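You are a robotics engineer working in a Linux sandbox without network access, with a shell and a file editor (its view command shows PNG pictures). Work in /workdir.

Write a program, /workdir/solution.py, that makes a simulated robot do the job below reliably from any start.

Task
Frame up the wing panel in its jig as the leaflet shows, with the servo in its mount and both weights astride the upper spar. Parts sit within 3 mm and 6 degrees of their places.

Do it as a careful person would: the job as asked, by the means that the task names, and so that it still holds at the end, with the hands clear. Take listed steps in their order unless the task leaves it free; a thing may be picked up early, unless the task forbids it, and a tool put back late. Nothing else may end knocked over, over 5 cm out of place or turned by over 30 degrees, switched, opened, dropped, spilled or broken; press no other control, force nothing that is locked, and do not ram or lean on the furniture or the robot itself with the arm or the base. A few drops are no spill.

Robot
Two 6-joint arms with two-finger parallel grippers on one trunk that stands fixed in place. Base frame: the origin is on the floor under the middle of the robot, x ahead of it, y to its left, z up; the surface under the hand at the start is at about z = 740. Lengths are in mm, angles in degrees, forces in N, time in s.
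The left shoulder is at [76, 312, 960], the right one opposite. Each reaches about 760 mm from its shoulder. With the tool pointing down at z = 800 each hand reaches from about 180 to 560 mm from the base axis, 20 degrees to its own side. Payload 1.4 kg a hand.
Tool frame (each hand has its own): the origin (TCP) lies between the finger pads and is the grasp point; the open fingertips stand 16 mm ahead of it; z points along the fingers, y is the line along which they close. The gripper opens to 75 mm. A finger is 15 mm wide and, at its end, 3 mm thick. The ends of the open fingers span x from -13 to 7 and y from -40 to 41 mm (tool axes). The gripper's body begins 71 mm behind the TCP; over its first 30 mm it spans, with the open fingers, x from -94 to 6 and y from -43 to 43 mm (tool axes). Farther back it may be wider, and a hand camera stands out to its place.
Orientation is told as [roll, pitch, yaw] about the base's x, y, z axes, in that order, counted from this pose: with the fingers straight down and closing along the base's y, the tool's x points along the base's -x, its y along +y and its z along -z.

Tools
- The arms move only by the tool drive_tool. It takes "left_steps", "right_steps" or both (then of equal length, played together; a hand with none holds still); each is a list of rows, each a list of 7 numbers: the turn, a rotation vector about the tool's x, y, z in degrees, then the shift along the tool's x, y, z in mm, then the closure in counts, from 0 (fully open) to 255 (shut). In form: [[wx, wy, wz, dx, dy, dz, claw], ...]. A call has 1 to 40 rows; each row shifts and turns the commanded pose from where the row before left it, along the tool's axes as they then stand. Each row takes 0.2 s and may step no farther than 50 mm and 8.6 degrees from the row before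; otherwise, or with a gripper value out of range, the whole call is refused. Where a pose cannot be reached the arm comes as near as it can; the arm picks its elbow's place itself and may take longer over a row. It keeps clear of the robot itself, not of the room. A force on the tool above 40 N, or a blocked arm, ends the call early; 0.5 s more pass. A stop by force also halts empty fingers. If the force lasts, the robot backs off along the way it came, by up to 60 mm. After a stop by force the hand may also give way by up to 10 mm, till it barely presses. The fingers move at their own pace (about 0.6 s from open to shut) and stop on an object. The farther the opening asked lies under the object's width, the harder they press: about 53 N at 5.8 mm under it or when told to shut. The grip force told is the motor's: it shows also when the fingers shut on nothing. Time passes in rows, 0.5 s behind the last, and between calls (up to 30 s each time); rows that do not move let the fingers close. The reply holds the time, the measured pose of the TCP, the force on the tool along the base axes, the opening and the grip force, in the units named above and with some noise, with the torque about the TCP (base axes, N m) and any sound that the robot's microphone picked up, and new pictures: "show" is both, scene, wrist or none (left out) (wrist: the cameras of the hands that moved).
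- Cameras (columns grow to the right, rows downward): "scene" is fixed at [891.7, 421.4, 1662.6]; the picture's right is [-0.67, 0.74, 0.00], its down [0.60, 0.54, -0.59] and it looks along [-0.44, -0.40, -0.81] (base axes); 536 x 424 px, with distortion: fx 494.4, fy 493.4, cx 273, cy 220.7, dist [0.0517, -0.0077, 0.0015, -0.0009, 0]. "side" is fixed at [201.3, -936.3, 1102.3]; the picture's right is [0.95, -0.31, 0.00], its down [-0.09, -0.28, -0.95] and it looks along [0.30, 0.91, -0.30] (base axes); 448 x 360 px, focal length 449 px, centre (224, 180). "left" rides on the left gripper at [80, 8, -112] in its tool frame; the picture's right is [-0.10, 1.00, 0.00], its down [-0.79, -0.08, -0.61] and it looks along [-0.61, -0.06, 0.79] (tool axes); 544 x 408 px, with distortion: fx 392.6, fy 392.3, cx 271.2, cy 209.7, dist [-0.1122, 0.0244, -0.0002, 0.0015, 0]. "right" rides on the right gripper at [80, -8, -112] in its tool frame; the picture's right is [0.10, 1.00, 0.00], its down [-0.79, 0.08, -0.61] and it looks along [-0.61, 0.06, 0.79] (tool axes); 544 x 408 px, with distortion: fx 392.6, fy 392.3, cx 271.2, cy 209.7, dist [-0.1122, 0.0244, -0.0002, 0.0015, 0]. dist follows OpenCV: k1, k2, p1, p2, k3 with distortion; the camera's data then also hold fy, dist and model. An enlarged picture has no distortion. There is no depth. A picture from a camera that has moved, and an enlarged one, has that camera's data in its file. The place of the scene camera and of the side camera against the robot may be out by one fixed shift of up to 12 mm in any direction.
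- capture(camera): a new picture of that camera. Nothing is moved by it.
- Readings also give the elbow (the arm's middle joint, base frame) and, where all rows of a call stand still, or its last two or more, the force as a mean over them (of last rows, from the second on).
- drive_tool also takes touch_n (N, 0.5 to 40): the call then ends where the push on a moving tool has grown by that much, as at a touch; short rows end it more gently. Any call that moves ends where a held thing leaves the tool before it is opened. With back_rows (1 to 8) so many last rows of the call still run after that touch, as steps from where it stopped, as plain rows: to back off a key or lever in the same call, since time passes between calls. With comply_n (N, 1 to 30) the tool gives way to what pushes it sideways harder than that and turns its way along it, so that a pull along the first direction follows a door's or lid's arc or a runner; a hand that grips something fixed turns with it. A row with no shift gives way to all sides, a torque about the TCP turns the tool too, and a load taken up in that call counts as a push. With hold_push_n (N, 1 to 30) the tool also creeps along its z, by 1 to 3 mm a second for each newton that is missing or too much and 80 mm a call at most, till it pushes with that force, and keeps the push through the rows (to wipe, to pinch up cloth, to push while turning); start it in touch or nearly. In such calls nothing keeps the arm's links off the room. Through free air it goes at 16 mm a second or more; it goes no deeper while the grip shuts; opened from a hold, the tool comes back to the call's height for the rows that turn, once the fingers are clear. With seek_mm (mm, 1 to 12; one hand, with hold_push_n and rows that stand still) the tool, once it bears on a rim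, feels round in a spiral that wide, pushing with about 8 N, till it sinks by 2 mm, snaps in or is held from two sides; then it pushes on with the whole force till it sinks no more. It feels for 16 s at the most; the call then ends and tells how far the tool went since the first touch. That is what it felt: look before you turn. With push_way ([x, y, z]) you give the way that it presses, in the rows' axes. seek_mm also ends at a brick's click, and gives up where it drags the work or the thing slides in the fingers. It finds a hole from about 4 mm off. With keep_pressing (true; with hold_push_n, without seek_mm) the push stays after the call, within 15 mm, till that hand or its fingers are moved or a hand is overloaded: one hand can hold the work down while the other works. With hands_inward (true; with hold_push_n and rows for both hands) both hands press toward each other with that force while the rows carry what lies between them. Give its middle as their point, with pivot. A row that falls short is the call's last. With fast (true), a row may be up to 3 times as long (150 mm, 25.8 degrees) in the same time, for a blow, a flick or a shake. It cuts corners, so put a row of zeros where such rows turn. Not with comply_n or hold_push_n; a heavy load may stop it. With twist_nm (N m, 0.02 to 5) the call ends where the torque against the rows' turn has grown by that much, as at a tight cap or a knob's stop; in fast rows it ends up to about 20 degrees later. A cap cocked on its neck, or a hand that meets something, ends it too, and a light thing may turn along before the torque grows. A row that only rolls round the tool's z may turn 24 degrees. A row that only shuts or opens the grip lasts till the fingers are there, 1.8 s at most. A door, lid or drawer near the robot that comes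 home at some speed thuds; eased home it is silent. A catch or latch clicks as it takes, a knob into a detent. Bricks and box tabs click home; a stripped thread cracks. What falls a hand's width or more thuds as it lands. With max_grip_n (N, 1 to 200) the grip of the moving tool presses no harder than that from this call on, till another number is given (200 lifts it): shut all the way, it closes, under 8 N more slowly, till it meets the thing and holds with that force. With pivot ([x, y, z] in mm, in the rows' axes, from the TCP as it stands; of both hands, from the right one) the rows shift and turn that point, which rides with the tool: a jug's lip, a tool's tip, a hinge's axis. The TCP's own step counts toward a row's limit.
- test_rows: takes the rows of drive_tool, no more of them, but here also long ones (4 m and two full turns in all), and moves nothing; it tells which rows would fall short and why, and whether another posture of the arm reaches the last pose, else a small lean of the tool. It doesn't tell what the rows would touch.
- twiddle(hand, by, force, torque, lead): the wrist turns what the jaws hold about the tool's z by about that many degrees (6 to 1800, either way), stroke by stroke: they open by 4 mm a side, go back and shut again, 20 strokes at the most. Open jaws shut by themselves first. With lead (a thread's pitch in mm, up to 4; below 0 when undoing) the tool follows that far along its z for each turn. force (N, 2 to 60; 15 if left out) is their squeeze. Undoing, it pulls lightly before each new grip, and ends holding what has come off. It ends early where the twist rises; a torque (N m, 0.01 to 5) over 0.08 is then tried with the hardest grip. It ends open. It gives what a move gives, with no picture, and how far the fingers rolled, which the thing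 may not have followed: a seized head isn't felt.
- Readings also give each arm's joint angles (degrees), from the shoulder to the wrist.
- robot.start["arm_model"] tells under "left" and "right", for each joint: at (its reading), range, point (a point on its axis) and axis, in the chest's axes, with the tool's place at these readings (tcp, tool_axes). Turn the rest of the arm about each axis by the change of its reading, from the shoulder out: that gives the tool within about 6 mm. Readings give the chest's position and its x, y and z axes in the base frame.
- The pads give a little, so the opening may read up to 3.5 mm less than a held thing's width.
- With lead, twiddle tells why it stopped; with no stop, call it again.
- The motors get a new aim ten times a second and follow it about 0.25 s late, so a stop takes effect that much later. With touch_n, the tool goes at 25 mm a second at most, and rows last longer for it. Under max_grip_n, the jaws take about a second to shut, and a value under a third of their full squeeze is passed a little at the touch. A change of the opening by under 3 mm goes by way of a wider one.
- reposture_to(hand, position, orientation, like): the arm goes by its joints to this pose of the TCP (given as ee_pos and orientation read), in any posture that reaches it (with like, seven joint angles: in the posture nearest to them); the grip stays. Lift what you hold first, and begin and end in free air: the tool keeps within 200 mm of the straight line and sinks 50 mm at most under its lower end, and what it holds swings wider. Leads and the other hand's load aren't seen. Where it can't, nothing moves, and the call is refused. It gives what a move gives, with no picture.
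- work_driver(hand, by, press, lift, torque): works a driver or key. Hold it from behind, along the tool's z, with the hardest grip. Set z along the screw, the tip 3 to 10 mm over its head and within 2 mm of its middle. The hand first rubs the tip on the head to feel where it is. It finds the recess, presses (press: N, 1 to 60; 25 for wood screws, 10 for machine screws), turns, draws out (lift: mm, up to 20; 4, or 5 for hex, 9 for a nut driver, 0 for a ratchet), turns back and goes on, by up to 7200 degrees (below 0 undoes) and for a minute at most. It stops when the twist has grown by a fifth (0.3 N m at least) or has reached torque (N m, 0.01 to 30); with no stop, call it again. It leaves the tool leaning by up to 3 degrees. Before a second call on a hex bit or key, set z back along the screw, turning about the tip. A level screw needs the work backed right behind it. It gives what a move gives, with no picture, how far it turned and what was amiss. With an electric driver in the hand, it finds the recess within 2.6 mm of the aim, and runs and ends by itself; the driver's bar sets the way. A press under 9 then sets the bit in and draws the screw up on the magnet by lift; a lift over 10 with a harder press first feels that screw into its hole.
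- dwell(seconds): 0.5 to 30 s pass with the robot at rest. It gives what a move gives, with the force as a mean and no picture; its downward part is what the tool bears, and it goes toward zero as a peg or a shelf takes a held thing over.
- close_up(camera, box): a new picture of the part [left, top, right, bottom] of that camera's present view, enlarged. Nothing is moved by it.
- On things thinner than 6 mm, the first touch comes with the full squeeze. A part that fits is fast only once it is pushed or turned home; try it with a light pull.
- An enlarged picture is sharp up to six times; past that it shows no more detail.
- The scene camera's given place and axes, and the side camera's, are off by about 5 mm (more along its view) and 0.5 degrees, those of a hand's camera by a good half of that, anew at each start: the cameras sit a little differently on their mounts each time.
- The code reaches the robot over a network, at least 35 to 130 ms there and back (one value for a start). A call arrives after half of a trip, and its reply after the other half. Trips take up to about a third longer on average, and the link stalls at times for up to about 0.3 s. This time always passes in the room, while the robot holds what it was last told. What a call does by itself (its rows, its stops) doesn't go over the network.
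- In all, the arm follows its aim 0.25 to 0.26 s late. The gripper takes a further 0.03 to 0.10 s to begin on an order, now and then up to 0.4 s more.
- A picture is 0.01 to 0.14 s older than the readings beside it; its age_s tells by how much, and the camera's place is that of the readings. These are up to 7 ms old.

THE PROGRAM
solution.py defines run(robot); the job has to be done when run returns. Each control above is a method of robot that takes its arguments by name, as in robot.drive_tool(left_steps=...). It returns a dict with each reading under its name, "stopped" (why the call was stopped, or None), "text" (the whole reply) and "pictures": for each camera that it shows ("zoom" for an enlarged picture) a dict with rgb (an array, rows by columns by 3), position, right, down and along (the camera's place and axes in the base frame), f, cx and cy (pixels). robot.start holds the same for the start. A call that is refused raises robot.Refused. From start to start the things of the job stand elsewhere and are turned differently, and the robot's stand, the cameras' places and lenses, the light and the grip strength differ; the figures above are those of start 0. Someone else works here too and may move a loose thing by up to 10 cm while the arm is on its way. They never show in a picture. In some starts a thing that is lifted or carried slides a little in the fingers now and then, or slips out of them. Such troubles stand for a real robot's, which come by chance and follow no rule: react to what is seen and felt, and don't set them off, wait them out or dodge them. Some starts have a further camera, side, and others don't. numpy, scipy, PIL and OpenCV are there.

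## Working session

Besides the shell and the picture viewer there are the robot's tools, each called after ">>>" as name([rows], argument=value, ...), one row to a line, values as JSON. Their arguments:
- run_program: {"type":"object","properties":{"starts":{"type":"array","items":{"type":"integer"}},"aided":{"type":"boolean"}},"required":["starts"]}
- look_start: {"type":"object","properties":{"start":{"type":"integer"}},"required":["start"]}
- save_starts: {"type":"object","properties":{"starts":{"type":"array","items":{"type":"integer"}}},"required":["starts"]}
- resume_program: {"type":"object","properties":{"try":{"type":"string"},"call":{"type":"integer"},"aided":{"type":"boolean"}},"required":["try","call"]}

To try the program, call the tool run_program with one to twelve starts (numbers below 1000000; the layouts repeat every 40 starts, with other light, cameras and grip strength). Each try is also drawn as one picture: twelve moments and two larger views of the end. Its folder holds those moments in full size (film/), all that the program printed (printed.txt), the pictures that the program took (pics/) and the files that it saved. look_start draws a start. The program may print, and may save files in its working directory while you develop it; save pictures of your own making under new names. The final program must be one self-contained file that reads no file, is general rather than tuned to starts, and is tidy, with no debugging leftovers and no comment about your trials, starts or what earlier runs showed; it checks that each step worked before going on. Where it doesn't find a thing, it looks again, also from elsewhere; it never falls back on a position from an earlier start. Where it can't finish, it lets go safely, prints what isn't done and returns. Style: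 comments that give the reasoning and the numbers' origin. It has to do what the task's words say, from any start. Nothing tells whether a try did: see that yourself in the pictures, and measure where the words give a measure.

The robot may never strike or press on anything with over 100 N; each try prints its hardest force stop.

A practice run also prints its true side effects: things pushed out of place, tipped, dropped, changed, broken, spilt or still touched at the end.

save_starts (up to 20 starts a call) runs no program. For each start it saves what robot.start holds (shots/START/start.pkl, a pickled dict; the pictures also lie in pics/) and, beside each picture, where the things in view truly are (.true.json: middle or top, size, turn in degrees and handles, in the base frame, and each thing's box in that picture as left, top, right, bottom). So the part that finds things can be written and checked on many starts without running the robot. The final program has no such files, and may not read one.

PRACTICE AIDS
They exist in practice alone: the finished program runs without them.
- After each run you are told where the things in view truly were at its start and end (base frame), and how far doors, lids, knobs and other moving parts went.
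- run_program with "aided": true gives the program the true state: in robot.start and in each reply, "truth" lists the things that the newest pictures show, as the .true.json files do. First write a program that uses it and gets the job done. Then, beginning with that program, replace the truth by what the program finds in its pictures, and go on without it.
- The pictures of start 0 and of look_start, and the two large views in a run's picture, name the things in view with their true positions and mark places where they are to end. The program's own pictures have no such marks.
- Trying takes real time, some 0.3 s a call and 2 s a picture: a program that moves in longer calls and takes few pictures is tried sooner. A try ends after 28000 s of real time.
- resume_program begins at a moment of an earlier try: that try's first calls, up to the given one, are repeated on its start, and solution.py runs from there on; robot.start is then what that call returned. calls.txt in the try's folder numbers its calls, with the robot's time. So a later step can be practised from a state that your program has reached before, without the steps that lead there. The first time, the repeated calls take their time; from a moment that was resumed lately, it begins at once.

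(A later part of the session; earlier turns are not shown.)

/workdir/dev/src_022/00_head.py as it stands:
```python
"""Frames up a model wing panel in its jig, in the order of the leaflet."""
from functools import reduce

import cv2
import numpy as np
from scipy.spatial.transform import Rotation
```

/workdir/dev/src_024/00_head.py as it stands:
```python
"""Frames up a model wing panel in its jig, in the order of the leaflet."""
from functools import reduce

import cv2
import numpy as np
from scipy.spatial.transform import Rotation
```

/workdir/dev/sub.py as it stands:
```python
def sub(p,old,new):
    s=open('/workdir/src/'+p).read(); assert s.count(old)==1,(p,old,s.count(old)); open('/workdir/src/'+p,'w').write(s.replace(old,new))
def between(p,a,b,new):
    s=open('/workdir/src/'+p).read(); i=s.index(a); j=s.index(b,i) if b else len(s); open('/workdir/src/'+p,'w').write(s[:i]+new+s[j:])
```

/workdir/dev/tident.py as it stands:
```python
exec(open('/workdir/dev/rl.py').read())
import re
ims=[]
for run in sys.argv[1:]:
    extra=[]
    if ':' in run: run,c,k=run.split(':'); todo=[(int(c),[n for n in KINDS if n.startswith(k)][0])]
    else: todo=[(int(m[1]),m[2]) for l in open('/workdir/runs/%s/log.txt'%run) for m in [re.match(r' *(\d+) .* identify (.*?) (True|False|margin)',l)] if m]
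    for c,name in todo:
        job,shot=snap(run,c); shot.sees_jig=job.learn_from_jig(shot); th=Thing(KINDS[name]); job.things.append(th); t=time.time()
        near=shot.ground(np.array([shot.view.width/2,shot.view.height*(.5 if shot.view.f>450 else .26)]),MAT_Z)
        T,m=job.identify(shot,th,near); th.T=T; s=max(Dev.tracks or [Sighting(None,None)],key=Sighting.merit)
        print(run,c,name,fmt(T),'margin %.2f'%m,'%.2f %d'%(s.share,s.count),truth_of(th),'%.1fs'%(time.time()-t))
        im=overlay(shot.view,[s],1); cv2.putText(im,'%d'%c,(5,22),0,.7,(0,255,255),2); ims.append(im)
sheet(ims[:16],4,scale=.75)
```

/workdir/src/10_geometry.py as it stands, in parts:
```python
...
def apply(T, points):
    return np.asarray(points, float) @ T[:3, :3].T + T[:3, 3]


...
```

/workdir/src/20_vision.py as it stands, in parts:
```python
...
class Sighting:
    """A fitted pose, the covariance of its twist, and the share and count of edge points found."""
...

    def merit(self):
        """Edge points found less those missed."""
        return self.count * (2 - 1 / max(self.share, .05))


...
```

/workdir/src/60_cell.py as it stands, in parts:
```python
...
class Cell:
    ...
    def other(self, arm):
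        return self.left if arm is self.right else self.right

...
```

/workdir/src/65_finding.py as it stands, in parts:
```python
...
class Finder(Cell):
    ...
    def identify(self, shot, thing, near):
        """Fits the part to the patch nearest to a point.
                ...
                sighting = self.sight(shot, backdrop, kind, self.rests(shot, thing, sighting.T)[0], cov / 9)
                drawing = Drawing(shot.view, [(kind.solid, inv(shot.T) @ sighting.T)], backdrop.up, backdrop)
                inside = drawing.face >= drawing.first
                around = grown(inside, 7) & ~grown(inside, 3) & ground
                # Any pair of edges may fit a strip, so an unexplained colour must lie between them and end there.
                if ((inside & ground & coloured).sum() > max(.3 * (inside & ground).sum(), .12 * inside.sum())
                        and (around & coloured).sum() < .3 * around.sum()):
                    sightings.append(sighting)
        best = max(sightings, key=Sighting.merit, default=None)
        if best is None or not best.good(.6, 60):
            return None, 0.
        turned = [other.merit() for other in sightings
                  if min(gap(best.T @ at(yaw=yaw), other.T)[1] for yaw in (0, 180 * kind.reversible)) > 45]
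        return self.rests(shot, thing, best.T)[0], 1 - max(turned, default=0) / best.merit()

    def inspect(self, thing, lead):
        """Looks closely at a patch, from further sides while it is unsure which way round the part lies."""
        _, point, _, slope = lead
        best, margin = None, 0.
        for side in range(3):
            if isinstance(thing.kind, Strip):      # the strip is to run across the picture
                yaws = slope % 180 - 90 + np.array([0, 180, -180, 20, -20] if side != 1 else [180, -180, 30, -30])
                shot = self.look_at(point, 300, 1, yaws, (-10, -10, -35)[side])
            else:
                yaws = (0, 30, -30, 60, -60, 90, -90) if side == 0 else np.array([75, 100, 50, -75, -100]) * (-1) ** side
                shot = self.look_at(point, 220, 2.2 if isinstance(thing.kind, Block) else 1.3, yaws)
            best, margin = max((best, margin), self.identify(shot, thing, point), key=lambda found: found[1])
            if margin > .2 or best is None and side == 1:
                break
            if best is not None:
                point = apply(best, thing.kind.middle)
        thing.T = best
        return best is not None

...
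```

```bash
cd /workdir; cat > /tmp/e.py <<'E'
exec(open('/workdir/dev/sub.py').read())
sub('20_vision.py','''    def merit(self):
        """Edge points found less those missed."""
        return self.count * (2 - 1 / max(self.share, .05))''','''    def merit(self, miss=1):
        """Edge points found, less so much for each one missed."""
        return self.count * (1 + miss - miss / max(self.share, .05))''')
sub('65_finding.py','best = max(sightings, key=Sighting.merit, default=None)','best = max(sightings, key=lambda sighting: sighting.merit(2), default=None)')
sub('65_finding.py','turned = [other.merit() for','turned = [other.merit(2) for')
sub('65_finding.py','1 - max(turned, default=0) / best.merit()','(best.merit(2) - max(turned, default=-best.count)) / best.count')
between('65_finding.py','''            best, margin = max((best, margin), self.identify''','''        thing.T = best
''','''            T, clearness = self.identify(shot, thing, point)
            if T is not None and clearness >= min(margin, .2):
                best, margin, aimed, point = T, clearness, point, apply(T, thing.kind.middle)
                if margin > .2 and np.linalg.norm((point - aimed)[:2]) < 40:
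                    break
            if best is None and side == 1:
                break
''')
E
python3 /tmp/e.py; python3 dev/tident.py 024_start1 024_start0 024_start8 024_start16:296:trail 024_start1:240:lead  024_start16:345:trail | cut -c1-110; cat dev/tplan.py; cat dev/fake.py
```

```text
024_start1 246 leading edge (74.6 -503.1 -24.8|0.5 -0.7 103.4) margin 0.98 1.00 285 TRUE [  79. -502.  -20.] y
024_start0 374 mount None margin 0.00 0.00 0  0.0s
024_start0 376 mount None margin 0.00 0.00 0  0.0s
024_start0 383 mount (-199.9 -179.1 -14.8|-25.4 16.0 121.2) margin 0.25 0.88 128 TRUE [-203. -179.  -10.] yaw 
024_start0 385 mount (-200.7 -178.3 -14.7|-25.6 16.7 121.1) margin 0.85 0.98 150 TRUE [-203. -179.  -10.] yaw 
024_start0 387 servo (-169.4 -46.9 -14.0|-0.4 0.2 -45.7) margin 0.57 0.92 211 TRUE [-203. -179.  -10.] yaw 39.
024_start0 392 weight (27.9 492.0 -26.0|-0.1 -0.2 77.8) margin 0.24 0.81 120  1.0s
024_start0 394 weight (-214.1 104.1 -18.9|-10.4 14.7 139.8) margin 0.63 1.00 117  1.9s
024_start8 347 mount (-94.8 318.1 -13.8|-0.3 0.6 146.1) margin 1.05 0.90 215 TRUE [-96. 318.  -9.] yaw -124.0 
024_start8 360 servo (-162.9 -180.8 -14.0|0.6 0.4 60.0) margin 0.64 0.89 204 TRUE [ -1. -38.  14.] yaw -90.0 t
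024_start8 364 weight (-83.1 217.0 -14.1|-0.1 0.2 67.4) margin 0.58 0.85 146  1.5s
024_start8 366 weight (-130.5 412.0 -14.1|-0.3 0.0 127.7) margin 0.48 0.99 165  1.2s
024_start16 296 trailing edge (-10.4 -36.8 27.3|0.1 2.0 3.5) margin 0.11 0.91 185 TRUE [-10. -37.  31.] yaw -8
024_start1 240 leading edge None margin 0.00 0.74 87  0.9s
024_start16 345 trailing edge (-208.8 -671.5 -23.6|-0.5 -5.4 -89.9) margin 0.55 0.85 133 TRUE [-10. -37.  31.]
import sys; sys.path.insert(0,'/workdir/dev')
from dv import *
order=[BALSA_RIB,ORANGE_RIB,BROWN_RIB,BALSA_RIB,BALSA_RIB,ORANGE_RIB,BALSA_RIB,BROWN_RIB,BALSA_RIB]
def world(x,y):
    j=Job(Fake(0)); j.calibration.jig=at(x,y,766); j.calibration.state[:]=0
    j.things=[Thing(k,at(35,yy,-14)) for k,yy in zip(order,RACK_SLOTS)]+[Thing(k,at(-35,yy,-2,yaw=90)) for k,yy in zip((SPRUCE_SPAR,CARBON_SPAR,SPRUCE_SPAR,CARBON_SPAR,LEADING_EDGE,TRAILING_EDGE),LANES)]
    j.things+=[Thing(MOUNT,at(-180,90,-14,yaw=50)),Thing(SERVO,at(-200,-100,-20,pitch=-90,yaw=10)),Thing(WEIGHT,at(-185,265,-14,yaw=30)),Thing(WEIGHT,at(-26,491,-26,yaw=100))]
    return j
def describe(m):
    t=m.grasp.tool@FINGERTIP; R=(m.place.T@m.grasp.tool)[:3,:3]@TOOL_DOWN; e=Rotation.from_matrix(R).as_euler('xyz',degrees=True)
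    return '%s(%.0f,%.0f,%.1f)p%.0f y%.0f c%.1f%s'%(m.arm.side[0].upper(),*t[:3,3],e[1],e[2],m.cost,'' if m.final else '>%.0f'%m.place.T[1,3])
if __name__=='__main__':
  for x,y in eval(sys.argv[1]):
    j=world(x,y); t0=time.time(); out=[]
    for name,kind,place in STEPS:
        th=min([t for t in j.things if t.kind is kind and not t.placed],key=lambda t:np.linalg.norm(t.T[:3,3]-place.T[:3,3])); o=[]
        for k in range(3):
            try: m=j.plan(th,ON_TAILS if kind is TRAILING_EDGE else place)
            except Trouble as e: o.append('FAIL'); break
            o.append(describe(m)); th.T=m.place.T
            if m.final: break
        th.T=place.T; th.placed=True; out.append(name.replace(' rib in slot','')[:9]+':'+' '.join(o))
    print((x,y),round(time.time()-t0),'s',' | '.join(out))
"""fake.py JX JY [seed=N] [skip=K] [drop=step:n] ... : runs solution.py (dev build) on an ideal stand-in"""
import sys, os, pickle, time
o=dict(a.split('=') for a in sys.argv[3:]); name=o.get('name','0'); os.makedirs('/workdir/runs/fake%s'%name,exist_ok=True); os.chdir('/workdir/runs/fake%s'%name)
import glob
src=''.join(open(f).read() for f in sorted(glob.glob('/workdir/src/*.py')))
exec(compile(src+'\nSTOP_AT=%d\nRESUME=""\n'%int(o.get('stop',99))+open('/workdir/dev/hook.py').read(),'solution','exec'),globals())
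cv2.setNumThreads(1)
RGB=dict(unknown=(175,177,180),plate=(100,105,115),mat=(145,150,155),blue=(60,95,160),spruce=(225,190,120),balsa=(235,220,165),brown=(150,100,70),orange=(225,130,45),red=(185,45,45),brass=(205,170,50),black=(35,35,37),white=(230,230,230),robot=(30,30,30))
RGB=np.array([RGB[k] for k in PAINTS],float)
class Body:
    def __init__(s,kind,T):
        s.kind,s.T,s.hand=kind,T,None; s.pts=kind.solid.edge_points(4 if not isinstance(kind,Block) else 2)
class Sim:
    class Refused(Exception): pass
    def __init__(s,jig,bodies):
        s.start=pickle.load(open('/workdir/shots/0/start.pkl','rb')); s.jig,s.bodies,s.t=jig,bodies,0; s.cal=Calibration(); s.arms={}; s.warned=set(); s.events={}
        for side in 'left','right':
            a=s.arms[side]=Arm(s,side,s.cal); a.load=None; a.free=a.q.copy(); a.cmd=a.q.copy()
    def true(s,a,q=None): return inv(s.jig)@a.chain.pose(s.cal.true_joints(a.side,a.chain,a.q if q is None else q))
    def where(s,b): return b.T if b.hand is None else s.true(b.hand)@b.T
    def relief(s,p,without):
        key=(tuple(np.round(p[:2]/20)),id(without),tuple(round(float(b.T[:3,3].sum()),1) if not b.hand else 0 for b in s.bodies))
        if s.events.get('key')!=key:
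            r=Relief([(JIG,np.eye(4)),(MAT,np.eye(4))]+[(b.kind.solid,b.T) for b in s.bodies if b is not without and not b.hand],p); r.grown[0]=cv2.erode(r.grown[0],np.ones((5,5))); s.events.update(key=key,relief=r)
        return s.events['relief']
    def settle(s,b):
        r=s.relief(b.T[:3,3],b)
        if b.kind is TRAILING_EDGE and abs(b.T[0,3]-54)<4 and abs(b.T[1,3])<3: b.T=TIPPED.T.copy(); return
        for _,k,p in STEPS:
            for w in p.ways(k):
                if k is b.kind and gap(w.T,b.T)[0]<5 and gap(w.T,b.T)[1]<5: b.T=w.T.copy(); return
        m=apply(b.T,b.kind.middle); R=b.T[:3,:3]; i=np.argmax(abs(R[2])); v=R[:,i]*np.sign(R[2,i]); c=np.cross(v,UP); R=turn(c/max(np.linalg.norm(c),1e-9)*np.arccos(min(v[2],1)))@R
        b.T=pose(R,m)@at(*-b.kind.middle); b.T=shifted(b.T,-UP*r.clearance(apply(b.T,b.pts)))
    def warn(s,what):
        if (what,Dev.calls) not in s.warned: s.warned.add((what,Dev.calls)); log('TEXT SIM',what)
    def drive_tool(s,left_steps=None,right_steps=None,max_grip_n=None):
        stopped=None
        for side,rows in ('left',left_steps),('right',right_steps):
            a=s.arms[side]
            for n,row in enumerate(rows or []):
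                assert np.linalg.norm(row[:3])<=8.6 and np.linalg.norm(row[3:6])<=50 and len(rows)<=40 and 0<=row[6]<=255
                a.aim=a.aim@pose(turn(np.array(row[:3])*DEG),row[3:6]); a.cmd,miss=a.chain.solve(a.aim,a.cmd); s.t+=.2
                if miss>3: s.warn('out of reach')
                kg=a.load.kind.kg if a.load else 0; load,a.load=a.load,None
                a.free=np.clip(a.free,a.cmd-a.LAG,a.cmd+a.LAG); q=a.free-a.strain(a.free,UP*9.81*kg); a.load=load; T=s.true(a,q)
                if T[2,3]<90:
                    r=s.relief(T[:3,3],a.load); near=min(s.bodies,key=lambda b:np.linalg.norm(b.T[:3,3]-T[:3,3]))
                    if a.load:
                        want=[w for _,k,p in STEPS if k is a.load.kind for w in p.ways(k)]+[a.move.place] if a.move else []
                        deep=-r.clearance(apply(T@a.load.T,a.load.pts))
                        if deep>0 and a.q is not None:
                            before=s.true(a); drop=max(before[2,3]-T[2,3]-deep,-.0) if -r.clearance(apply(before@a.load.T,a.load.pts))<.3 else 0
                            T2=shifted(before,-UP*max(0,r.clearance(apply(before@a.load.T,a.load.pts))))
                            if T[2,3]<before[2,3]+.5:
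                                q=a.chain.solve(s.jig@T2,q)[0]; q=q+q-s.cal.true_joints(side,a.chain,q); q=a.chain.solve(a.chain.pose(q)@inv(s.true(a,q))@T2,q)[0]; T=s.true(a,q)
                            else: s.warn('load scrapes')
                    fp=FINGER_POINTS+np.sign(FINGER_POINTS)*(0,a.opening/2+.3,0)
                    te=[b for b in s.bodies if b.kind is TRAILING_EDGE and not b.hand and 50<b.T[0,3]<80]
                    if te and not a.load and a.opening>60 and T[2,3]<35 and apply(T,FINGERTIP[:3,3])[0]>65: te[0].T=at(88.5,0,0)
                    elif r.clearance(apply(T,fp))<-1.5 and not (te and a.opening>60): s.warn('fingers hit')
                B=apply(s.jig@T,BODY_POINTS)
                if ((B[:,0]<CHEST_FRONT)&(B[:,2]<CHEST_TOP)).any(): s.warn('chest hit')
                other=s.arms['left' if side=='right' else 'right']
                if np.linalg.norm(apply(T,HAND_OUTLINE[::4])[:,None]-apply(s.true(other),HAND_OUTLINE[::4]),axis=2).min()<25: s.warn('hands meet')
                a.q=q; want=np.interp(row[6],(0,80,160,215,255),(75,51.1,28,12.3,0))
                if a.load and want>a.opening+1:
                    b=a.load; b.T=s.where(b); b.hand=a.load=None; s.settle(b)
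                if not a.load and want<a.opening-1:
                    for b in s.bodies:
                        if b.hand: continue
                        P=apply(inv(T)@b.T,b.kind.solid.edge_points(1.) if isinstance(b.kind,Block) else np.vstack([b.pts,apply(at(z=-6),b.pts[b.pts[:,2]>12])])) if np.linalg.norm(b.T[:3,3]-T[:3,3])<200 else np.zeros((0,3))
                        P=P[(P[:,0]<8)&(P[:,0]>-11-np.maximum(16-P[:,2],0)*.6)&(P[:,2]<16)&(P[:,2]>-20)&(abs(P[:,1])<a.opening/2+1)]
                        if len(P)>3 and np.ptp(P[:,1])>want:
                            G=inv(T)@b.T; i=np.argmax(abs(G[1,:3])); v=G[:3,i]*np.sign(G[1,i]); C=pose(turn(np.cross(v,[0,1,0]))); c=P.mean(0); C=at(*c)@C@at(*-c); P=apply(C,P)
                            b.T=at(y=-(P[:,1].min()+P[:,1].max())/2)@C@G; b.hand=a; a.load=b; a.opening=np.ptp(P[:,1])-.4; s.events['since']=0; break
                if not a.load: a.opening=want
                elif T[2,3]>70 and s.drop(a.load):
                    b=a.load; b.T=s.where(b); b.hand=a.load=None; a.opening=0.
                    if isinstance(b.kind,Rib) or o.get('tumble'): b.T=b.T@at(*b.kind.middle)@(at(roll=90) if isinstance(b.kind,Rib) else at(pitch=90))@at(*-b.kind.middle)
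                    s.settle(b); log('TEXT SIM dropped at',fmt(b.T)); stopped='stopped in row %d (%s hand): the held thing left the tool'%(n+1,side); a.aim=a.chain.pose(a.q); a.cmd=a.q.copy(); a.free=a.q.copy(); break
        s.t+=.6; r=dict(t=s.t,stopped=stopped,text='',pictures={})
        for side,a in s.arms.items():
            T=a.chain.pose(a.q); r.update({side+'_ee_pos':T[:3,3].tolist(),side+'_orientation':Rotation.from_matrix(T[:3,:3]@TOOL_DOWN).as_euler('xyz',degrees=True).tolist(),side+'_joint angles':np.insert(a.q,2,0).tolist(),side+'_gripper_width':a.opening,side+'_ft_force':[0,0,0],side+'_grip_force':25.*bool(a.load)})
        return r
    def drop(s,b):
        if 'drop' in o and b.kind.name.startswith(o['drop'].split(':')[0]) and not s.events.get('dropped'):
            s.events['since']+=1
            if s.events['since']>int(o['drop'].split(':')[1]): s.events['dropped']=True; return True
    def close_up(s,camera,box):
        a=s.arms[camera]; k=544/(box[2]-box[0]); told=a.chain.pose(a.q)@a.mount; s.t+=.3
        p=dict(rgb=np.zeros((408,544,3)),f=a.lens['f']*k,cx=(a.lens['cx']-box[0])*k,cy=(a.lens['cy']-box[1])*k,position=told[:3,3],right=told[:3,0],down=told[:3,1],along=told[:3,2])
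        v=View(dict(p,rgb=np.zeros((816,1088,3)),f=2*p['f'],cx=2*p['cx']+.5,cy=2*p['cy']+.5)); into=inv(s.true(a)@a.mount)
        things=[(MAT,np.eye(4)),(JIG,np.eye(4)),(CHEST,inv(s.jig))]+[(b.kind.solid,s.where(b)) for b in s.bodies]
        for h in s.arms.values(): things+=[(fingers_solid(h.opening),s.true(h)),(WRIST,s.true(h))]
        d=Drawing(v,[(a_,into@b_) for a_,b_ in things],into[:3,2]); col=RGB[d.paints]*np.exp(d.looks[:,1]-PAINT_LOOK[d.paints,1])[:,None]
        im=cv2.resize(col.astype(np.float32)[d.face],(544,408),interpolation=cv2.INTER_AREA); p['rgb']=np.clip(im+np.random.default_rng(0).normal(0,1.5,im.shape),0,255).astype(np.uint8)
        truth=[dict(name=b.kind.name,centre=(apply(s.where(b),b.kind.middle)+s.jig[:3,3]).round(1).tolist(),yaw=round(heading(s.where(b))),tilt=round(tilt(s.where(b)))) for b in s.bodies]
        Dev.true_jig=s.jig[:3,3]
        return dict(t=s.t,stopped=None,text='',pictures=dict(zoom=p),truth=truth)
rng=np.random.default_rng(int(o.get('seed',0))); JX,JY=map(float,sys.argv[1:3])
order=[BALSA_RIB,ORANGE_RIB,BROWN_RIB,BALSA_RIB,BALSA_RIB,ORANGE_RIB,BALSA_RIB,BROWN_RIB,BALSA_RIB]
bodies=[Body(k,at(35,y,-14)) for k,y in zip(order,RACK_SLOTS)]+[Body(k,at(-35,y,-2,yaw=90)) for k,y in zip((SPRUCE_SPAR,CARBON_SPAR,SPRUCE_SPAR,CARBON_SPAR,LEADING_EDGE,TRAILING_EDGE),LANES)]
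if 'le' in o: bodies[13].T=at(0,-505,-26,yaw=90+float(o['le']))
ys=rng.permutation([-150,-30,120,290])+rng.uniform(-25,25,4)
bodies+=[Body(k,at(rng.uniform(-180,-140),y,-14,yaw=rng.uniform(-180,180))) for k,y in zip((MOUNT,SERVO,WEIGHT,WEIGHT),ys)]
if 'side' in o: bodies[16].T=bodies[16].T@at(z=6,pitch=90*int(o['side']))@at(z=-12)
for key,i in ('mount',15),('servo',16),('weight',17):
    if key in o: bodies[i].T=at(*eval(o[key]))
sim=Sim(at(JX,JY,766,yaw=float(o.get('yaw',0))),bodies)
if 'skip' in o:      # the first steps are done already
    K=int(o['skip']); _install=_Job.install
    def install(self,kind,place):
        if sum(t.placed for t in self.things)>=K: return _install(self,kind,place)
        th=[t for t in self.things if t.kind is kind and not t.placed][0]
        b=min([b for b in bodies if b.kind is kind and not hasattr(b,'done')],key=lambda b:0 if th.T is None else np.linalg.norm(b.T[:3,3]-th.T[:3,3])); b.T=place.T.copy(); b.done=True; th.T=place.T.copy(); th.placed=True
    _Job.install=install
_pick=_Job.pick
def pick(self,thing,move):
    sim.arms[move.arm.side].move=move
    if 'move' in o and thing.kind.name.startswith(o['move'].split(':')[0]) and not sim.events.get('moved'):
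        b=min(bodies,key=lambda b:np.linalg.norm(b.T[:3,3]-thing.T[:3,3])); d=eval(o['move'].split(':')[1]); b.T=shifted(b.T,(d[0],d[1],40))@at(yaw=d[2]); sim.settle(b); sim.events['moved']=True; log('TEXT SIM moved to',fmt(b.T))
    return _pick(self,thing,move)
_Job.pick=pick
run(sim)
class _T:
    def __init__(s,b): s.kind=b.kind; s.b=b
    def where(s): return sim.where(s.b)
builtins.print('in place:',sum(any(b.kind is k and p.holds(_T(b)) for b in bodies) for _,k,p in STEPS),'of',len(STEPS))
```

```bash
cd /workdir; wc -l src/*.py dev/*.py; cat src/00_head.py src/10_geometry.py
```

```text
     9 src/00_head.py
    89 src/10_geometry.py
   378 src/20_vision.py
   113 src/30_models.py
   111 src/35_kinds.py
   139 src/40_chain.py
   207 src/50_arm.py
   285 src/60_cell.py
   245 src/65_finding.py
   176 src/70_planning.py
   122 src/80_handling.py
   106 src/90_job.py
    46 dev/alib.py
    12 dev/build.py
    12 dev/crop.py
    19 dev/dv.py
    26 dev/ev_across.py
    19 dev/exp_cal.py
    33 dev/exp_dither.py
    44 dev/exp_glide.py
    22 dev/exp_jit.py
    78 dev/exp_meas.py
    22 dev/exp_prof.py
    30 dev/exp_ramp.py
    38 dev/exp_survey.py
   128 dev/fake.py
    45 dev/fitarm.py
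    26 dev/fitarm2.py
    32 dev/fitbench.py
    39 dev/fitfinger.py
    53 dev/fitjig.py
    42 dev/fitrib.py
    28 dev/fitservo.py
    22 dev/fitsmall.py
    31 dev/fitstrip.py
   168 dev/hook.py
    25 dev/hyst.py
    16 dev/ov.py
    20 dev/plan.py
    15 dev/probe_chest.py
    25 dev/rl.py
     7 dev/show.py
     4 dev/sub.py
    14 dev/tident.py
    23 dev/tplan.py
     2 dev/v0.py
    38 dev/xlib.py
  3184 total
"""Frames up a model wing panel in its jig, in the order of the leaflet."""
from functools import reduce
from itertools import product

import cv2
import numpy as np
from scipy.spatial.transform import Rotation


# ======================================================================================
# Poses.  A pose is a 4x4 matrix in mm; a twist is (turn vector in rad, shift in mm).
# ======================================================================================

DEG = np.pi / 180
UP = np.array([0., 0., 1.])
TOOL_DOWN = np.diag([-1., 1., -1.])      # the tool's axes at orientation [0, 0, 0]


def pose(R=None, p=(0, 0, 0)):
    T = np.eye(4)
    if R is not None:
        T[:3, :3] = R
    T[:3, 3] = p
    return T


def at(x=0., y=0., z=0., roll=0., pitch=0., yaw=0.):
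    return pose(Rotation.from_euler('xyz', [roll, pitch, yaw], degrees=True).as_matrix(), (x, y, z))


def inv(T):
    return pose(T[:3, :3].T, -T[:3, :3].T @ T[:3, 3])


def apply(T, points):
    return np.asarray(points, float) @ T[:3, :3].T + T[:3, 3]


def turn(vector):
    return cv2.Rodrigues(np.asarray(vector, float))[0]


def turn_vector(R):
    return Rotation.from_matrix(R).as_rotvec()


def from_twist(t):
    return pose(turn(t[:3]), t[3:])


def to_twist(T):
    return np.r_[turn_vector(T[:3, :3]), T[:3, 3]]


def cross_matrix(v):
    return np.array([[0, -v[2], v[1]], [v[2], 0, -v[0]], [-v[1], v[0], 0]])


def adjoint(T):
    """Carries a twist from the frame T into the frame that T is given in."""
    A = np.zeros((6, 6))
    A[:3, :3] = A[3:, 3:] = T[:3, :3]
    A[3:, :3] = cross_matrix(T[:3, 3]) @ T[:3, :3]
    return A


def spread(degrees, mm):
    """Covariance of a twist from its standard deviations (one number, or one per axis)."""
    return np.diag(np.r_[np.ones(3) * degrees * DEG, np.ones(3) * mm] ** 2)


def carried(T, cov):
    A = adjoint(T)
    return A @ cov @ A.T


def shifted(T, by):
    return pose(T[:3, :3], T[:3, 3] + by)


def swung(T, point, vector):
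    """The pose turned about a point by a turn vector."""
    return at(*point) @ pose(turn(vector)) @ at(*-point) @ T


def heading(T):
    return np.degrees(np.arctan2(T[1, 0], T[0, 0]))


def tilt(T):
    return np.degrees(np.arccos(np.clip(T[2, 2], -1, 1)))


def gap(A, B):
    """Distance (mm) and angle (degrees) between two poses."""
    t = to_twist(inv(A) @ B)
    return np.linalg.norm(t[3:]), np.degrees(np.linalg.norm(t[:3]))
```

```bash
cd /workdir; cat src/20_vision.py
```

```text
# ======================================================================================
# Seeing.  Every thing is a polyhedron.  It is drawn at its expected pose, the picture is
# searched across each drawn edge for a step of the expected colours, and the pose is
# moved until drawn and found edges agree.
# ======================================================================================

# Per paint: warmth = log(red / blue) and log brightness of a face turned upward.  Only
# their differences across an edge are used, so exposure and colour cast drop out.
PAINTS = dict(unknown=(0., 0.), plate=(-.15, -.45), mat=(-.05, -.1), blue=(-.9, -.45), spruce=(.6, .2),
              balsa=(.4, .35), brown=(.85, -.4), orange=(1.4, -.2), red=(1.2, -.45), brass=(1.2, .1),
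              black=(0., -1.3), white=(0., .35), robot=(0., -1.4))
PAINT = {name: i for i, name in enumerate(PAINTS)}
PAINT_LOOK = np.array(list(PAINTS.values()))


class Solid:
    """Corners, faces (corner lists, anticlockwise from outside) and a paint for each face."""

    rounding = 0.                          # mm by which rounded edges draw its outline in

    def __init__(self, corners, faces, paints):
        self.corners, self.faces, self.paints = np.array(corners, float), faces, np.array(paints)
        normals, edges, waiting = [], [], {}
        for i, face in enumerate(faces):
            p = self.corners[face]
            n = np.cross(p - p[0], np.roll(p, -1, 0) - p[0]).sum(0)
            normals.append(n / max(np.linalg.norm(n), 1e-9))
            for a, b in zip(face, face[1:] + face[:1]):
                if (b, a) in waiting:
                    edges.append((a, b, i, waiting.pop((b, a))))
                else:
                    waiting[a, b] = i
        self.normals, self.edges = np.array(normals), np.array(edges)
        self.anchors = self.corners[[face[0] for face in faces]]
        longest = max(map(len, faces))
        self.padded = np.array([face + face[:1] * (longest - len(face)) for face in faces])

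    def edge_points(self, spacing):
        return np.vstack([np.linspace(a, b, int(np.linalg.norm(b - a) / spacing) + 2)
                          for a, b in self.corners[self.edges[:, :2]]])


def prism(outline, axis, low, high, paint):
    """An outline in the two other axes (in x, y, z order), drawn out along the given axis."""
    outline = np.array(outline, float)
    x, y = outline.T
    if (x @ np.roll(y, -1) > y @ np.roll(x, -1)) == (axis == 1):
        outline = outline[::-1]
    n = len(outline)
    corners = np.vstack([np.insert(outline, axis, end, 1) for end in (low, high)])
    faces = [list(range(n))[::-1], list(range(n, 2 * n))]
    faces += [[i, (i + 1) % n, (i + 1) % n + n, i + n] for i in range(n)]
    return Solid(corners, faces, [PAINT[paint]] * len(faces))


def loft(rings, paint):
    """A solid through a row of outlines that have the same number of corners."""
    n, corners = len(rings[0]), np.vstack(rings)
    faces = [list(range(n))[::-1], list(range(len(corners) - n, len(corners)))]
    faces += [[k + i, k + (i + 1) % n, k + (i + 1) % n + n, k + i + n]
              for k in range(0, len(corners) - n, n) for i in range(n)]
    solid = Solid(corners, faces, [PAINT[paint]] * len(faces))
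    outward = solid.normals[0] @ (corners[0] - corners.mean(0)) > 0
    return solid if outward else Solid(corners, [face[::-1] for face in faces], solid.paints)


def box(x, y, z, paint):
    return prism([(x[0], y[0]), (x[1], y[0]), (x[1], y[1]), (x[0], y[1])], 2, *z, paint)


def union(solids):
    corners, faces, paints = [], [], []
    for s in solids:
        faces += [[i + len(corners) for i in face] for face in s.faces]
        corners += list(s.corners)
        paints += list(s.paints)
    return Solid(corners, faces, paints)


def moved(solid, T):
    return Solid(apply(T, solid.corners), solid.faces, solid.paints)


class View:
    """An enlarged picture (those have no distortion) with its camera's data."""

    def __init__(self, picture):
        self.rgb = picture['rgb'].astype(np.float32)
        self.f, self.centre = picture['f'], np.array([picture['cx'], picture['cy']])
        self.height, self.width = self.rgb.shape[:2]
        axes = np.array([picture['right'], picture['down'], picture['along']]).T
        self.told = pose(Rotation.from_matrix(axes).as_matrix(), picture['position'])
        self.smooth = cv2.GaussianBlur(self.rgb, (0, 0), .7)

    def project(self, points):
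        """Pixels of points in the camera's frame."""
        return points[..., :2] / np.maximum(points[..., 2:], 1e-3) * self.f + self.centre

    def rays(self, pixels):
        flat = (np.asarray(pixels, float) - self.centre) / self.f
        return np.concatenate([flat, np.ones_like(flat[..., :1])], -1)

    def hues(self):
        """log(red / green), log(blue / green) and brightness, with the grey surroundings made neutral."""
        rgb = self.smooth + 12
        hues = np.log(rgb[..., ::2] / rgb[..., 1:2])
        some, grey = hues[::4, ::4][rgb[::4, ::4, 1] > 70], np.zeros(2)
        for _ in range(4):
            weight = np.exp(-((some - grey) ** 2).sum(1) / .03)
            grey = weight @ some / (weight.sum() + 1e-9)
        return hues[..., 0] - grey[0], hues[..., 1] - grey[1], self.smooth.mean(2)

    def colours(self, pixels):
        pixels = pixels.astype(np.float32)
        return cv2.remap(self.smooth, pixels[..., 0], pixels[..., 1], cv2.INTER_CUBIC,
                         borderMode=cv2.BORDER_REPLICATE)


def warmth_and_light(rgb):
    rgb = np.maximum(rgb, 0) + 12          # the offset keeps the grain of dark pixels out
    return np.stack([np.log(rgb[..., 0] / rgb[..., 2]), np.log(rgb.mean(-1))], -1)


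def clip_near(p, near=15.):
    """The part of a polygon that lies in front of the camera."""
    kept = []
    for a, b in zip(p, np.roll(p, -1, 0)):
        if a[2] >= near:
            kept.append(a)
        if (a[2] >= near) != (b[2] >= near):
            kept.append(a + (b - a) * (near - a[2]) / (b[2] - a[2]))
    return np.array(kept)


class Drawing:
    """Depth-buffer drawing of (solid, pose in the camera's frame) pairs, over a backdrop if one is given."""

    def __init__(self, view, things, up, backdrop=None):
        shape, self.view, self.up = (view.height, view.width), view, up
        if backdrop is None:
            self.nearness, self.face = np.zeros(shape, np.float32), np.zeros(shape, np.int32)     # nearness: 1 / depth
            looks, paints = [np.zeros((1, 2))], [[PAINT['unknown']]]
        else:
            self.nearness, self.face = backdrop.nearness.copy(), backdrop.face.copy()
            looks, paints = [backdrop.looks], [backdrop.paints]
        columns = ((np.arange(view.width) - view.centre[0]) / view.f).astype(np.float32)
        rows = ((np.arange(view.height) - view.centre[1]) / view.f).astype(np.float32)[:, None]
        first = self.first = len(looks[0])      # faces from this number on are not the backdrop's
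        for solid, T in things:
            corners, normals = apply(T, solid.corners), solid.normals @ T[:3, :3].T
            offsets = (apply(T, solid.anchors) * normals).sum(1)
            pixels = view.project(corners)
            spans = pixels[solid.padded]
            in_view = (spans.max(1) > 0).all(1) & (spans.min(1) < shape[::-1]).all(1)
            for i in np.flatnonzero((offsets < -1e-3) & in_view):
                face = solid.faces[i]
                outline = pixels[face]
                if corners[face, 2].min() < 15:
                    cut = clip_near(corners[face])
                    if len(cut) < 3:
                        continue
                    outline = view.project(cut)
                x0, y0 = np.maximum(outline.min(0), 0).astype(int)
                x1, y1 = np.minimum(outline.max(0) + 2, shape[::-1]).astype(int)
                if x1 <= x0 or y1 <= y0:
                    continue
                inside = np.zeros((y1 - y0, x1 - x0), np.uint8)
                cv2.fillPoly(inside, [np.round((outline - (x0, y0)) * 8).astype(np.int32)], 1, shift=3)
                a, b, c = normals[i] / offsets[i]
                nearness = np.minimum(a * columns[x0:x1] + (b * rows[y0:y1] + c),
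                                      1 / max(corners[face, 2].min(), 15))
                front = (inside > 0) & (nearness > self.nearness[y0:y1, x0:x1])
                self.nearness[y0:y1, x0:x1][front] = nearness[front]
                self.face[y0:y1, x0:x1][front] = first + i
            look = PAINT_LOOK[solid.paints].copy()
            look[:, 1] -= .55 * (1 - np.maximum(normals @ up, 0))     # upright faces get less light
            looks.append(look)
            paints.append(solid.paints)
            first += len(look)
        self.looks, self.paints = np.concatenate(looks), np.concatenate(paints)
        self.paint = self.paints[self.face]


class Edges:
    """Points on a solid's visible edges, each with the colour steps found across it."""

    CANDIDATES = 3

    def __init__(self, view, drawing, solid, T, reach, spacing=5, margin=5):
        self.view, self.T = view, T
        self.sample(view, drawing, solid, T, spacing, margin)
        if len(self.points):
            self.search(view, int(np.ceil(reach)))
            self.offset += (self.outward * solid.rounding * view.f / self.points[:, 2])[:, None]

    def sample(self, view, drawing, solid, T, spacing, margin):
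        corners, normals = apply(T, solid.corners), solid.normals @ T[:3, :3].T
        facing = (apply(T, solid.anchors) * normals).sum(1) < 0
        e = solid.edges[facing[solid.edges[:, 2]] | facing[solid.edges[:, 3]]]
        a, b = corners[e[:, 0]], corners[e[:, 1]]
        depth = np.maximum((a[:, 2] + b[:, 2]) / 2, 60)
        length = np.minimum(np.linalg.norm(b - a, axis=1) * view.f / depth,
                            np.linalg.norm(view.project(b) - view.project(a), axis=1))
        count = np.where(length > 4, np.maximum(length // spacing, 1), 0).astype(int)
        which = np.repeat(np.arange(len(e)), count)
        share = (np.arange(len(which)) - np.repeat(np.cumsum(count) - count, count) + 1) / (count[which] + 1)
        points = a[which] + (b - a)[which] * share[:, None]
        pixels = view.project(points)
        along = view.project(points + (b - a)[which] * 1e-3) - pixels
        along /= np.maximum(np.linalg.norm(along, axis=1, keepdims=True), 1e-12)
        across = along[:, ::-1] * (-1, 1)
        keep = (points[:, 2] > 20) & (pixels > 5).all(1) & (pixels < (view.width - 6, view.height - 6)).all(1)
        keep = np.flatnonzero(keep)
        sides = [tuple(np.round(pixels[keep] + across[keep] * s).astype(int).T[::-1]) for s in (-1.8, 0, 1.8)]
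        in_front = 1 / np.maximum(drawing.nearness[sides[1]], 1e-9) > points[keep, 2] * (1 - 4 / view.f) - .5
        by_robot = grown(drawing.paint == PAINT['robot'], margin)
        step = drawing.looks[drawing.face[sides[2]]] - drawing.looks[drawing.face[sides[0]]]
        step /= (.25, .6)                  # how much each of the two varies within one paint
        good = in_front & (np.linalg.norm(step, axis=1) > .75) & ~by_robot[sides[1]]
        keep = keep[good]
        own = [(drawing.face[side] >= drawing.first) * 1. for side in sides[::2]]
        self.step, self.edge, self.outward = step[good], which[keep], (own[0] - own[1])[good]
        self.points, self.pixels, self.across = points[keep], pixels[keep], across[keep]

    def search(self, view, reach):
        offsets = np.arange(-reach - 3, reach + 4)
        line = self.pixels[:, None] + self.across[:, None] * offsets[:, None]
        sideways = self.across[:, None, ::-1] * (-1, 1)
        rgb = sum(view.colours(line + sideways * s) for s in (-1.2, 0, 1.2)) / 3
        look = warmth_and_light(rgb) / (.25, .6)
        found = look[:, 5:-1] - look[:, 1:-5]
        match = (found * self.step[:, None]).sum(2) / (self.step ** 2).sum(1)[:, None]
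        blown = np.clip((rgb.max(2) - 230) / 15, 0, 1)      # glare takes the warmth out of pale wood
        match += .5 * (blown[:, 5:-1] - blown[:, 1:-5]) * np.clip(2 * self.step[:, 1:], -1, 1)
        slope = rgb[:, 3:-1] - rgb[:, 1:-3]
        strength = np.hypot(1.5 * (slope[..., 0] - slope[..., 2]), .7 * slope.mean(2))
        before, here, after = strength[:, :-2], strength[:, 1:-1], strength[:, 2:]
        inside = ((line[:, 3:-3] > 2) & (line[:, 3:-3] < (view.width - 3, view.height - 3))).all(2)
        score = ((here >= before) & (here > after) & inside) * np.clip((match - .15) / .4, 0, 1)
        score = score * np.clip(here / 14, 0, 1)
        peak = offsets[3:-3] + .5 * (before - after) / np.minimum(before - 2 * here + after, -1e-6)
        best = np.argsort(-score + 1e-3 * abs(offsets[3:-3]), 1)[:, :self.CANDIDATES]
        self.score = np.take_along_axis(score, best, 1)
        self.offset = np.where(self.score > 0, np.take_along_axis(peak, best, 1), 1e3)

    def jacobian(self):
        """Pixels across each edge for a twist of the solid in its own frame."""
        p, n = self.points, self.across
        g = np.c_[n, -(n * p[:, :2]).sum(1) / p[:, 2]] * (self.view.f / p[:, 2:])
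        return np.c_[np.cross(p, g), g] @ adjoint(self.T)

    def noise(self, found):
        """Covariance (pixels) of the found offsets.

        Errors along one edge go together, most of all where a corner is rounded between two faces.
        Bright faces bleed into dark ones, and the model may be a little too thick or thin: without
        these two, a thin part's width would pass for its distance.
        """
        edge, outward, darkward = self.edge[found], self.outward[found], np.sign(self.step[found, 1])
        per_mm = self.view.f / self.points[found, 2]
        along_edge = np.hypot(.2, np.where(outward == 0, .25, .06) * per_mm)
        return (.45 ** 2 * np.eye(len(edge)) + np.outer(along_edge, along_edge) * (edge == edge[:, None])
                + .25 ** 2 * np.outer(darkward, darkward) + .08 ** 2 * np.outer(outward * per_mm, outward * per_mm))

    def weigh(self, moves, blur):
        """For expected moves across the edges: each point's weight, found offset and likelihood."""
        near = self.score * np.exp(-.5 * np.minimum(((self.offset - moves[..., None]) / blur) ** 2, 60))
        total = near.sum(-1)
        offset = (near * self.offset).sum(-1) / np.maximum(total, 1e-12)
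        return total / (total + .15), offset, np.log1p(near.max(-1) / .15)


class Sighting:
    """A fitted pose, the covariance of its twist, and the share and count of edge points found."""

    def __init__(self, T, cov, share=0., count=0, information=None):
        self.T, self.cov, self.share, self.count = T, cov, share, count
        self.information = np.zeros((6, 6)) if information is None else information

    def good(self, share=.5, count=25):
        return self.share >= share and self.count >= count

    def merit(self, miss=1):
        """Edge points found, less so much for each one missed."""
        return self.count * (1 + miss - miss / max(self.share, .05))


def track(backdrop, solid, T, cov):
    """Fits the pose (in the camera's frame) of a solid expected at T with twist covariance cov.

    The backdrop is the drawing of all else that is in view.
    """
    view, expected, stiffness, reach = backdrop.view, T, np.linalg.inv(cov), None
    result = Sighting(T, cov)
    for stage in range(3):
        drawing = Drawing(view, [(solid, T)], backdrop.up, backdrop)
        if reach is None:
            edges = Edges(view, drawing, solid, T, 0)
            if len(edges.points) < 8:
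                return result
            J = edges.jacobian()
            reach = np.clip(2.8 * np.sqrt(np.percentile(((J @ cov) * J).sum(1), 90)), 4, 45)
        edges = Edges(view, drawing, solid, T, reach)
        if len(edges.points) < 8:
            return result
        J, prior = edges.jacobian(), to_twist(inv(T) @ expected)
        # While it searches, all the points together count as 60 independent ones at most.
        worth = min(.5, 60 / len(J))
        twists = np.zeros((1, 6))
        if reach > 5:                      # a wide search has false minima: start from many poses
            draws = np.random.default_rng(0).normal(size=(int(4 * reach), 6))
            twists = np.vstack([twists, draws @ np.linalg.cholesky(cov).T * (1.2 if stage == 0 else .1)])
        pairs = (J[:, :, None] * J[:, None]).reshape(-1, 36)
        for blur in np.geomspace(np.clip(reach / 4, 1.5, 7), .7, 9):
            weight, offset, fit = edges.weigh(twists @ J.T, blur)
            weight = weight * worth / (.6 * blur) ** 2
            information = (weight @ pairs).reshape(-1, 6, 6)
            twists = np.linalg.solve(information + stiffness,
                                     ((weight * offset) @ J + stiffness @ prior)[..., None])[..., 0]
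            if len(twists) > 8:
                merit = fit.sum(1) * worth - .5 * (((twists - prior) @ stiffness) * (twists - prior)).sum(1)
                twists = twists[np.argsort(-merit)[:max(8, int(.6 * len(twists)))]]
        weight, offset, fit = edges.weigh(twists @ J.T, 1.)
        merit = fit.sum(1) * worth - .5 * (((twists - prior) @ stiffness) * (twists - prior)).sum(1)
        best = np.argmax(merit)
        found = weight[best] > .5
        trust = np.linalg.solve(edges.noise(found), J[found]).T
        information = trust @ J[found]
        twist = np.linalg.solve(information + stiffness, trust @ offset[best, found] + stiffness @ prior)
        T, move = T @ from_twist(twist), abs(J @ twist).max()
        result = Sighting(T, np.linalg.inv(information + stiffness), found.mean(), found.sum(), information)
        result.edges, result.found = edges, found
        if move < 1.5:
            break
        reach = np.clip(move / 3, 4, 8)
    return result


def grown(mask, pixels):
    return cv2.dilate(mask.astype(np.uint8), np.ones((2 * pixels + 1, 2 * pixels + 1))) > 0


def blobs(mask, smallest):
    """The pixels (column, row) of each connected patch of a mask."""
    count, labels, stats, _ = cv2.connectedComponentsWithStats(mask.astype(np.uint8))
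    return [np.argwhere(labels == i)[:, ::-1] for i in range(1, count) if stats[i, cv2.CC_STAT_AREA] >= smallest]


def match_spots(view, spots, points, T, cov):
    """Poses, best first, that lay a solid's points over spots in the picture: a coarse but wide search."""
    stiffness, blur = np.linalg.inv(cov), 7 * view.f / apply(T, points.mean(0))[2]     # 7 mm in pixels

    def pair(P, blur):
        misses = spots[:, None] - view.project(apply(P, points))
        nearest = (misses ** 2).sum(2).argmin(1)
        misses = misses[np.arange(len(spots)), nearest]
        return nearest, misses, np.exp(-.5 * (misses ** 2).sum(1) / blur ** 2)

    draws = np.random.default_rng(0).normal(size=(1500, 6)) @ np.linalg.cholesky(cov).T
    starts = sorted((T @ from_twist(t) for t in draws), key=lambda P: -pair(P, 1.5 * blur)[2].sum())
    found = []
    for P in starts[:60]:
        for width in blur * np.geomspace(1.5, .5, 7):
            nearest, misses, weight = pair(P, width)
            p = apply(P, points[nearest])
            J = []
            for n in np.eye(2):
                g = np.c_[np.tile(n, (len(p), 1)), -(p[:, :2] @ n) / p[:, 2]] * (view.f / p[:, 2:])
                J.append(np.c_[np.cross(p, g), g] @ adjoint(P))
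            J, weight, prior = np.vstack(J), np.tile(weight, 2) / width ** 2, to_twist(inv(P) @ T)
            P = P @ from_twist(np.linalg.solve((J.T * weight) @ J + stiffness,
                                               (J.T * weight) @ misses.T.ravel() + stiffness @ prior))
        found.append((pair(P, blur / 2)[2].sum() - .1 * prior @ stiffness @ prior, P))
    distinct = []
    for _, P in sorted(found, key=lambda item: -item[0]):
        if all(gap(P, other)[0] > 15 for other in distinct):
            distinct.append(P)
    return distinct[:3]
```

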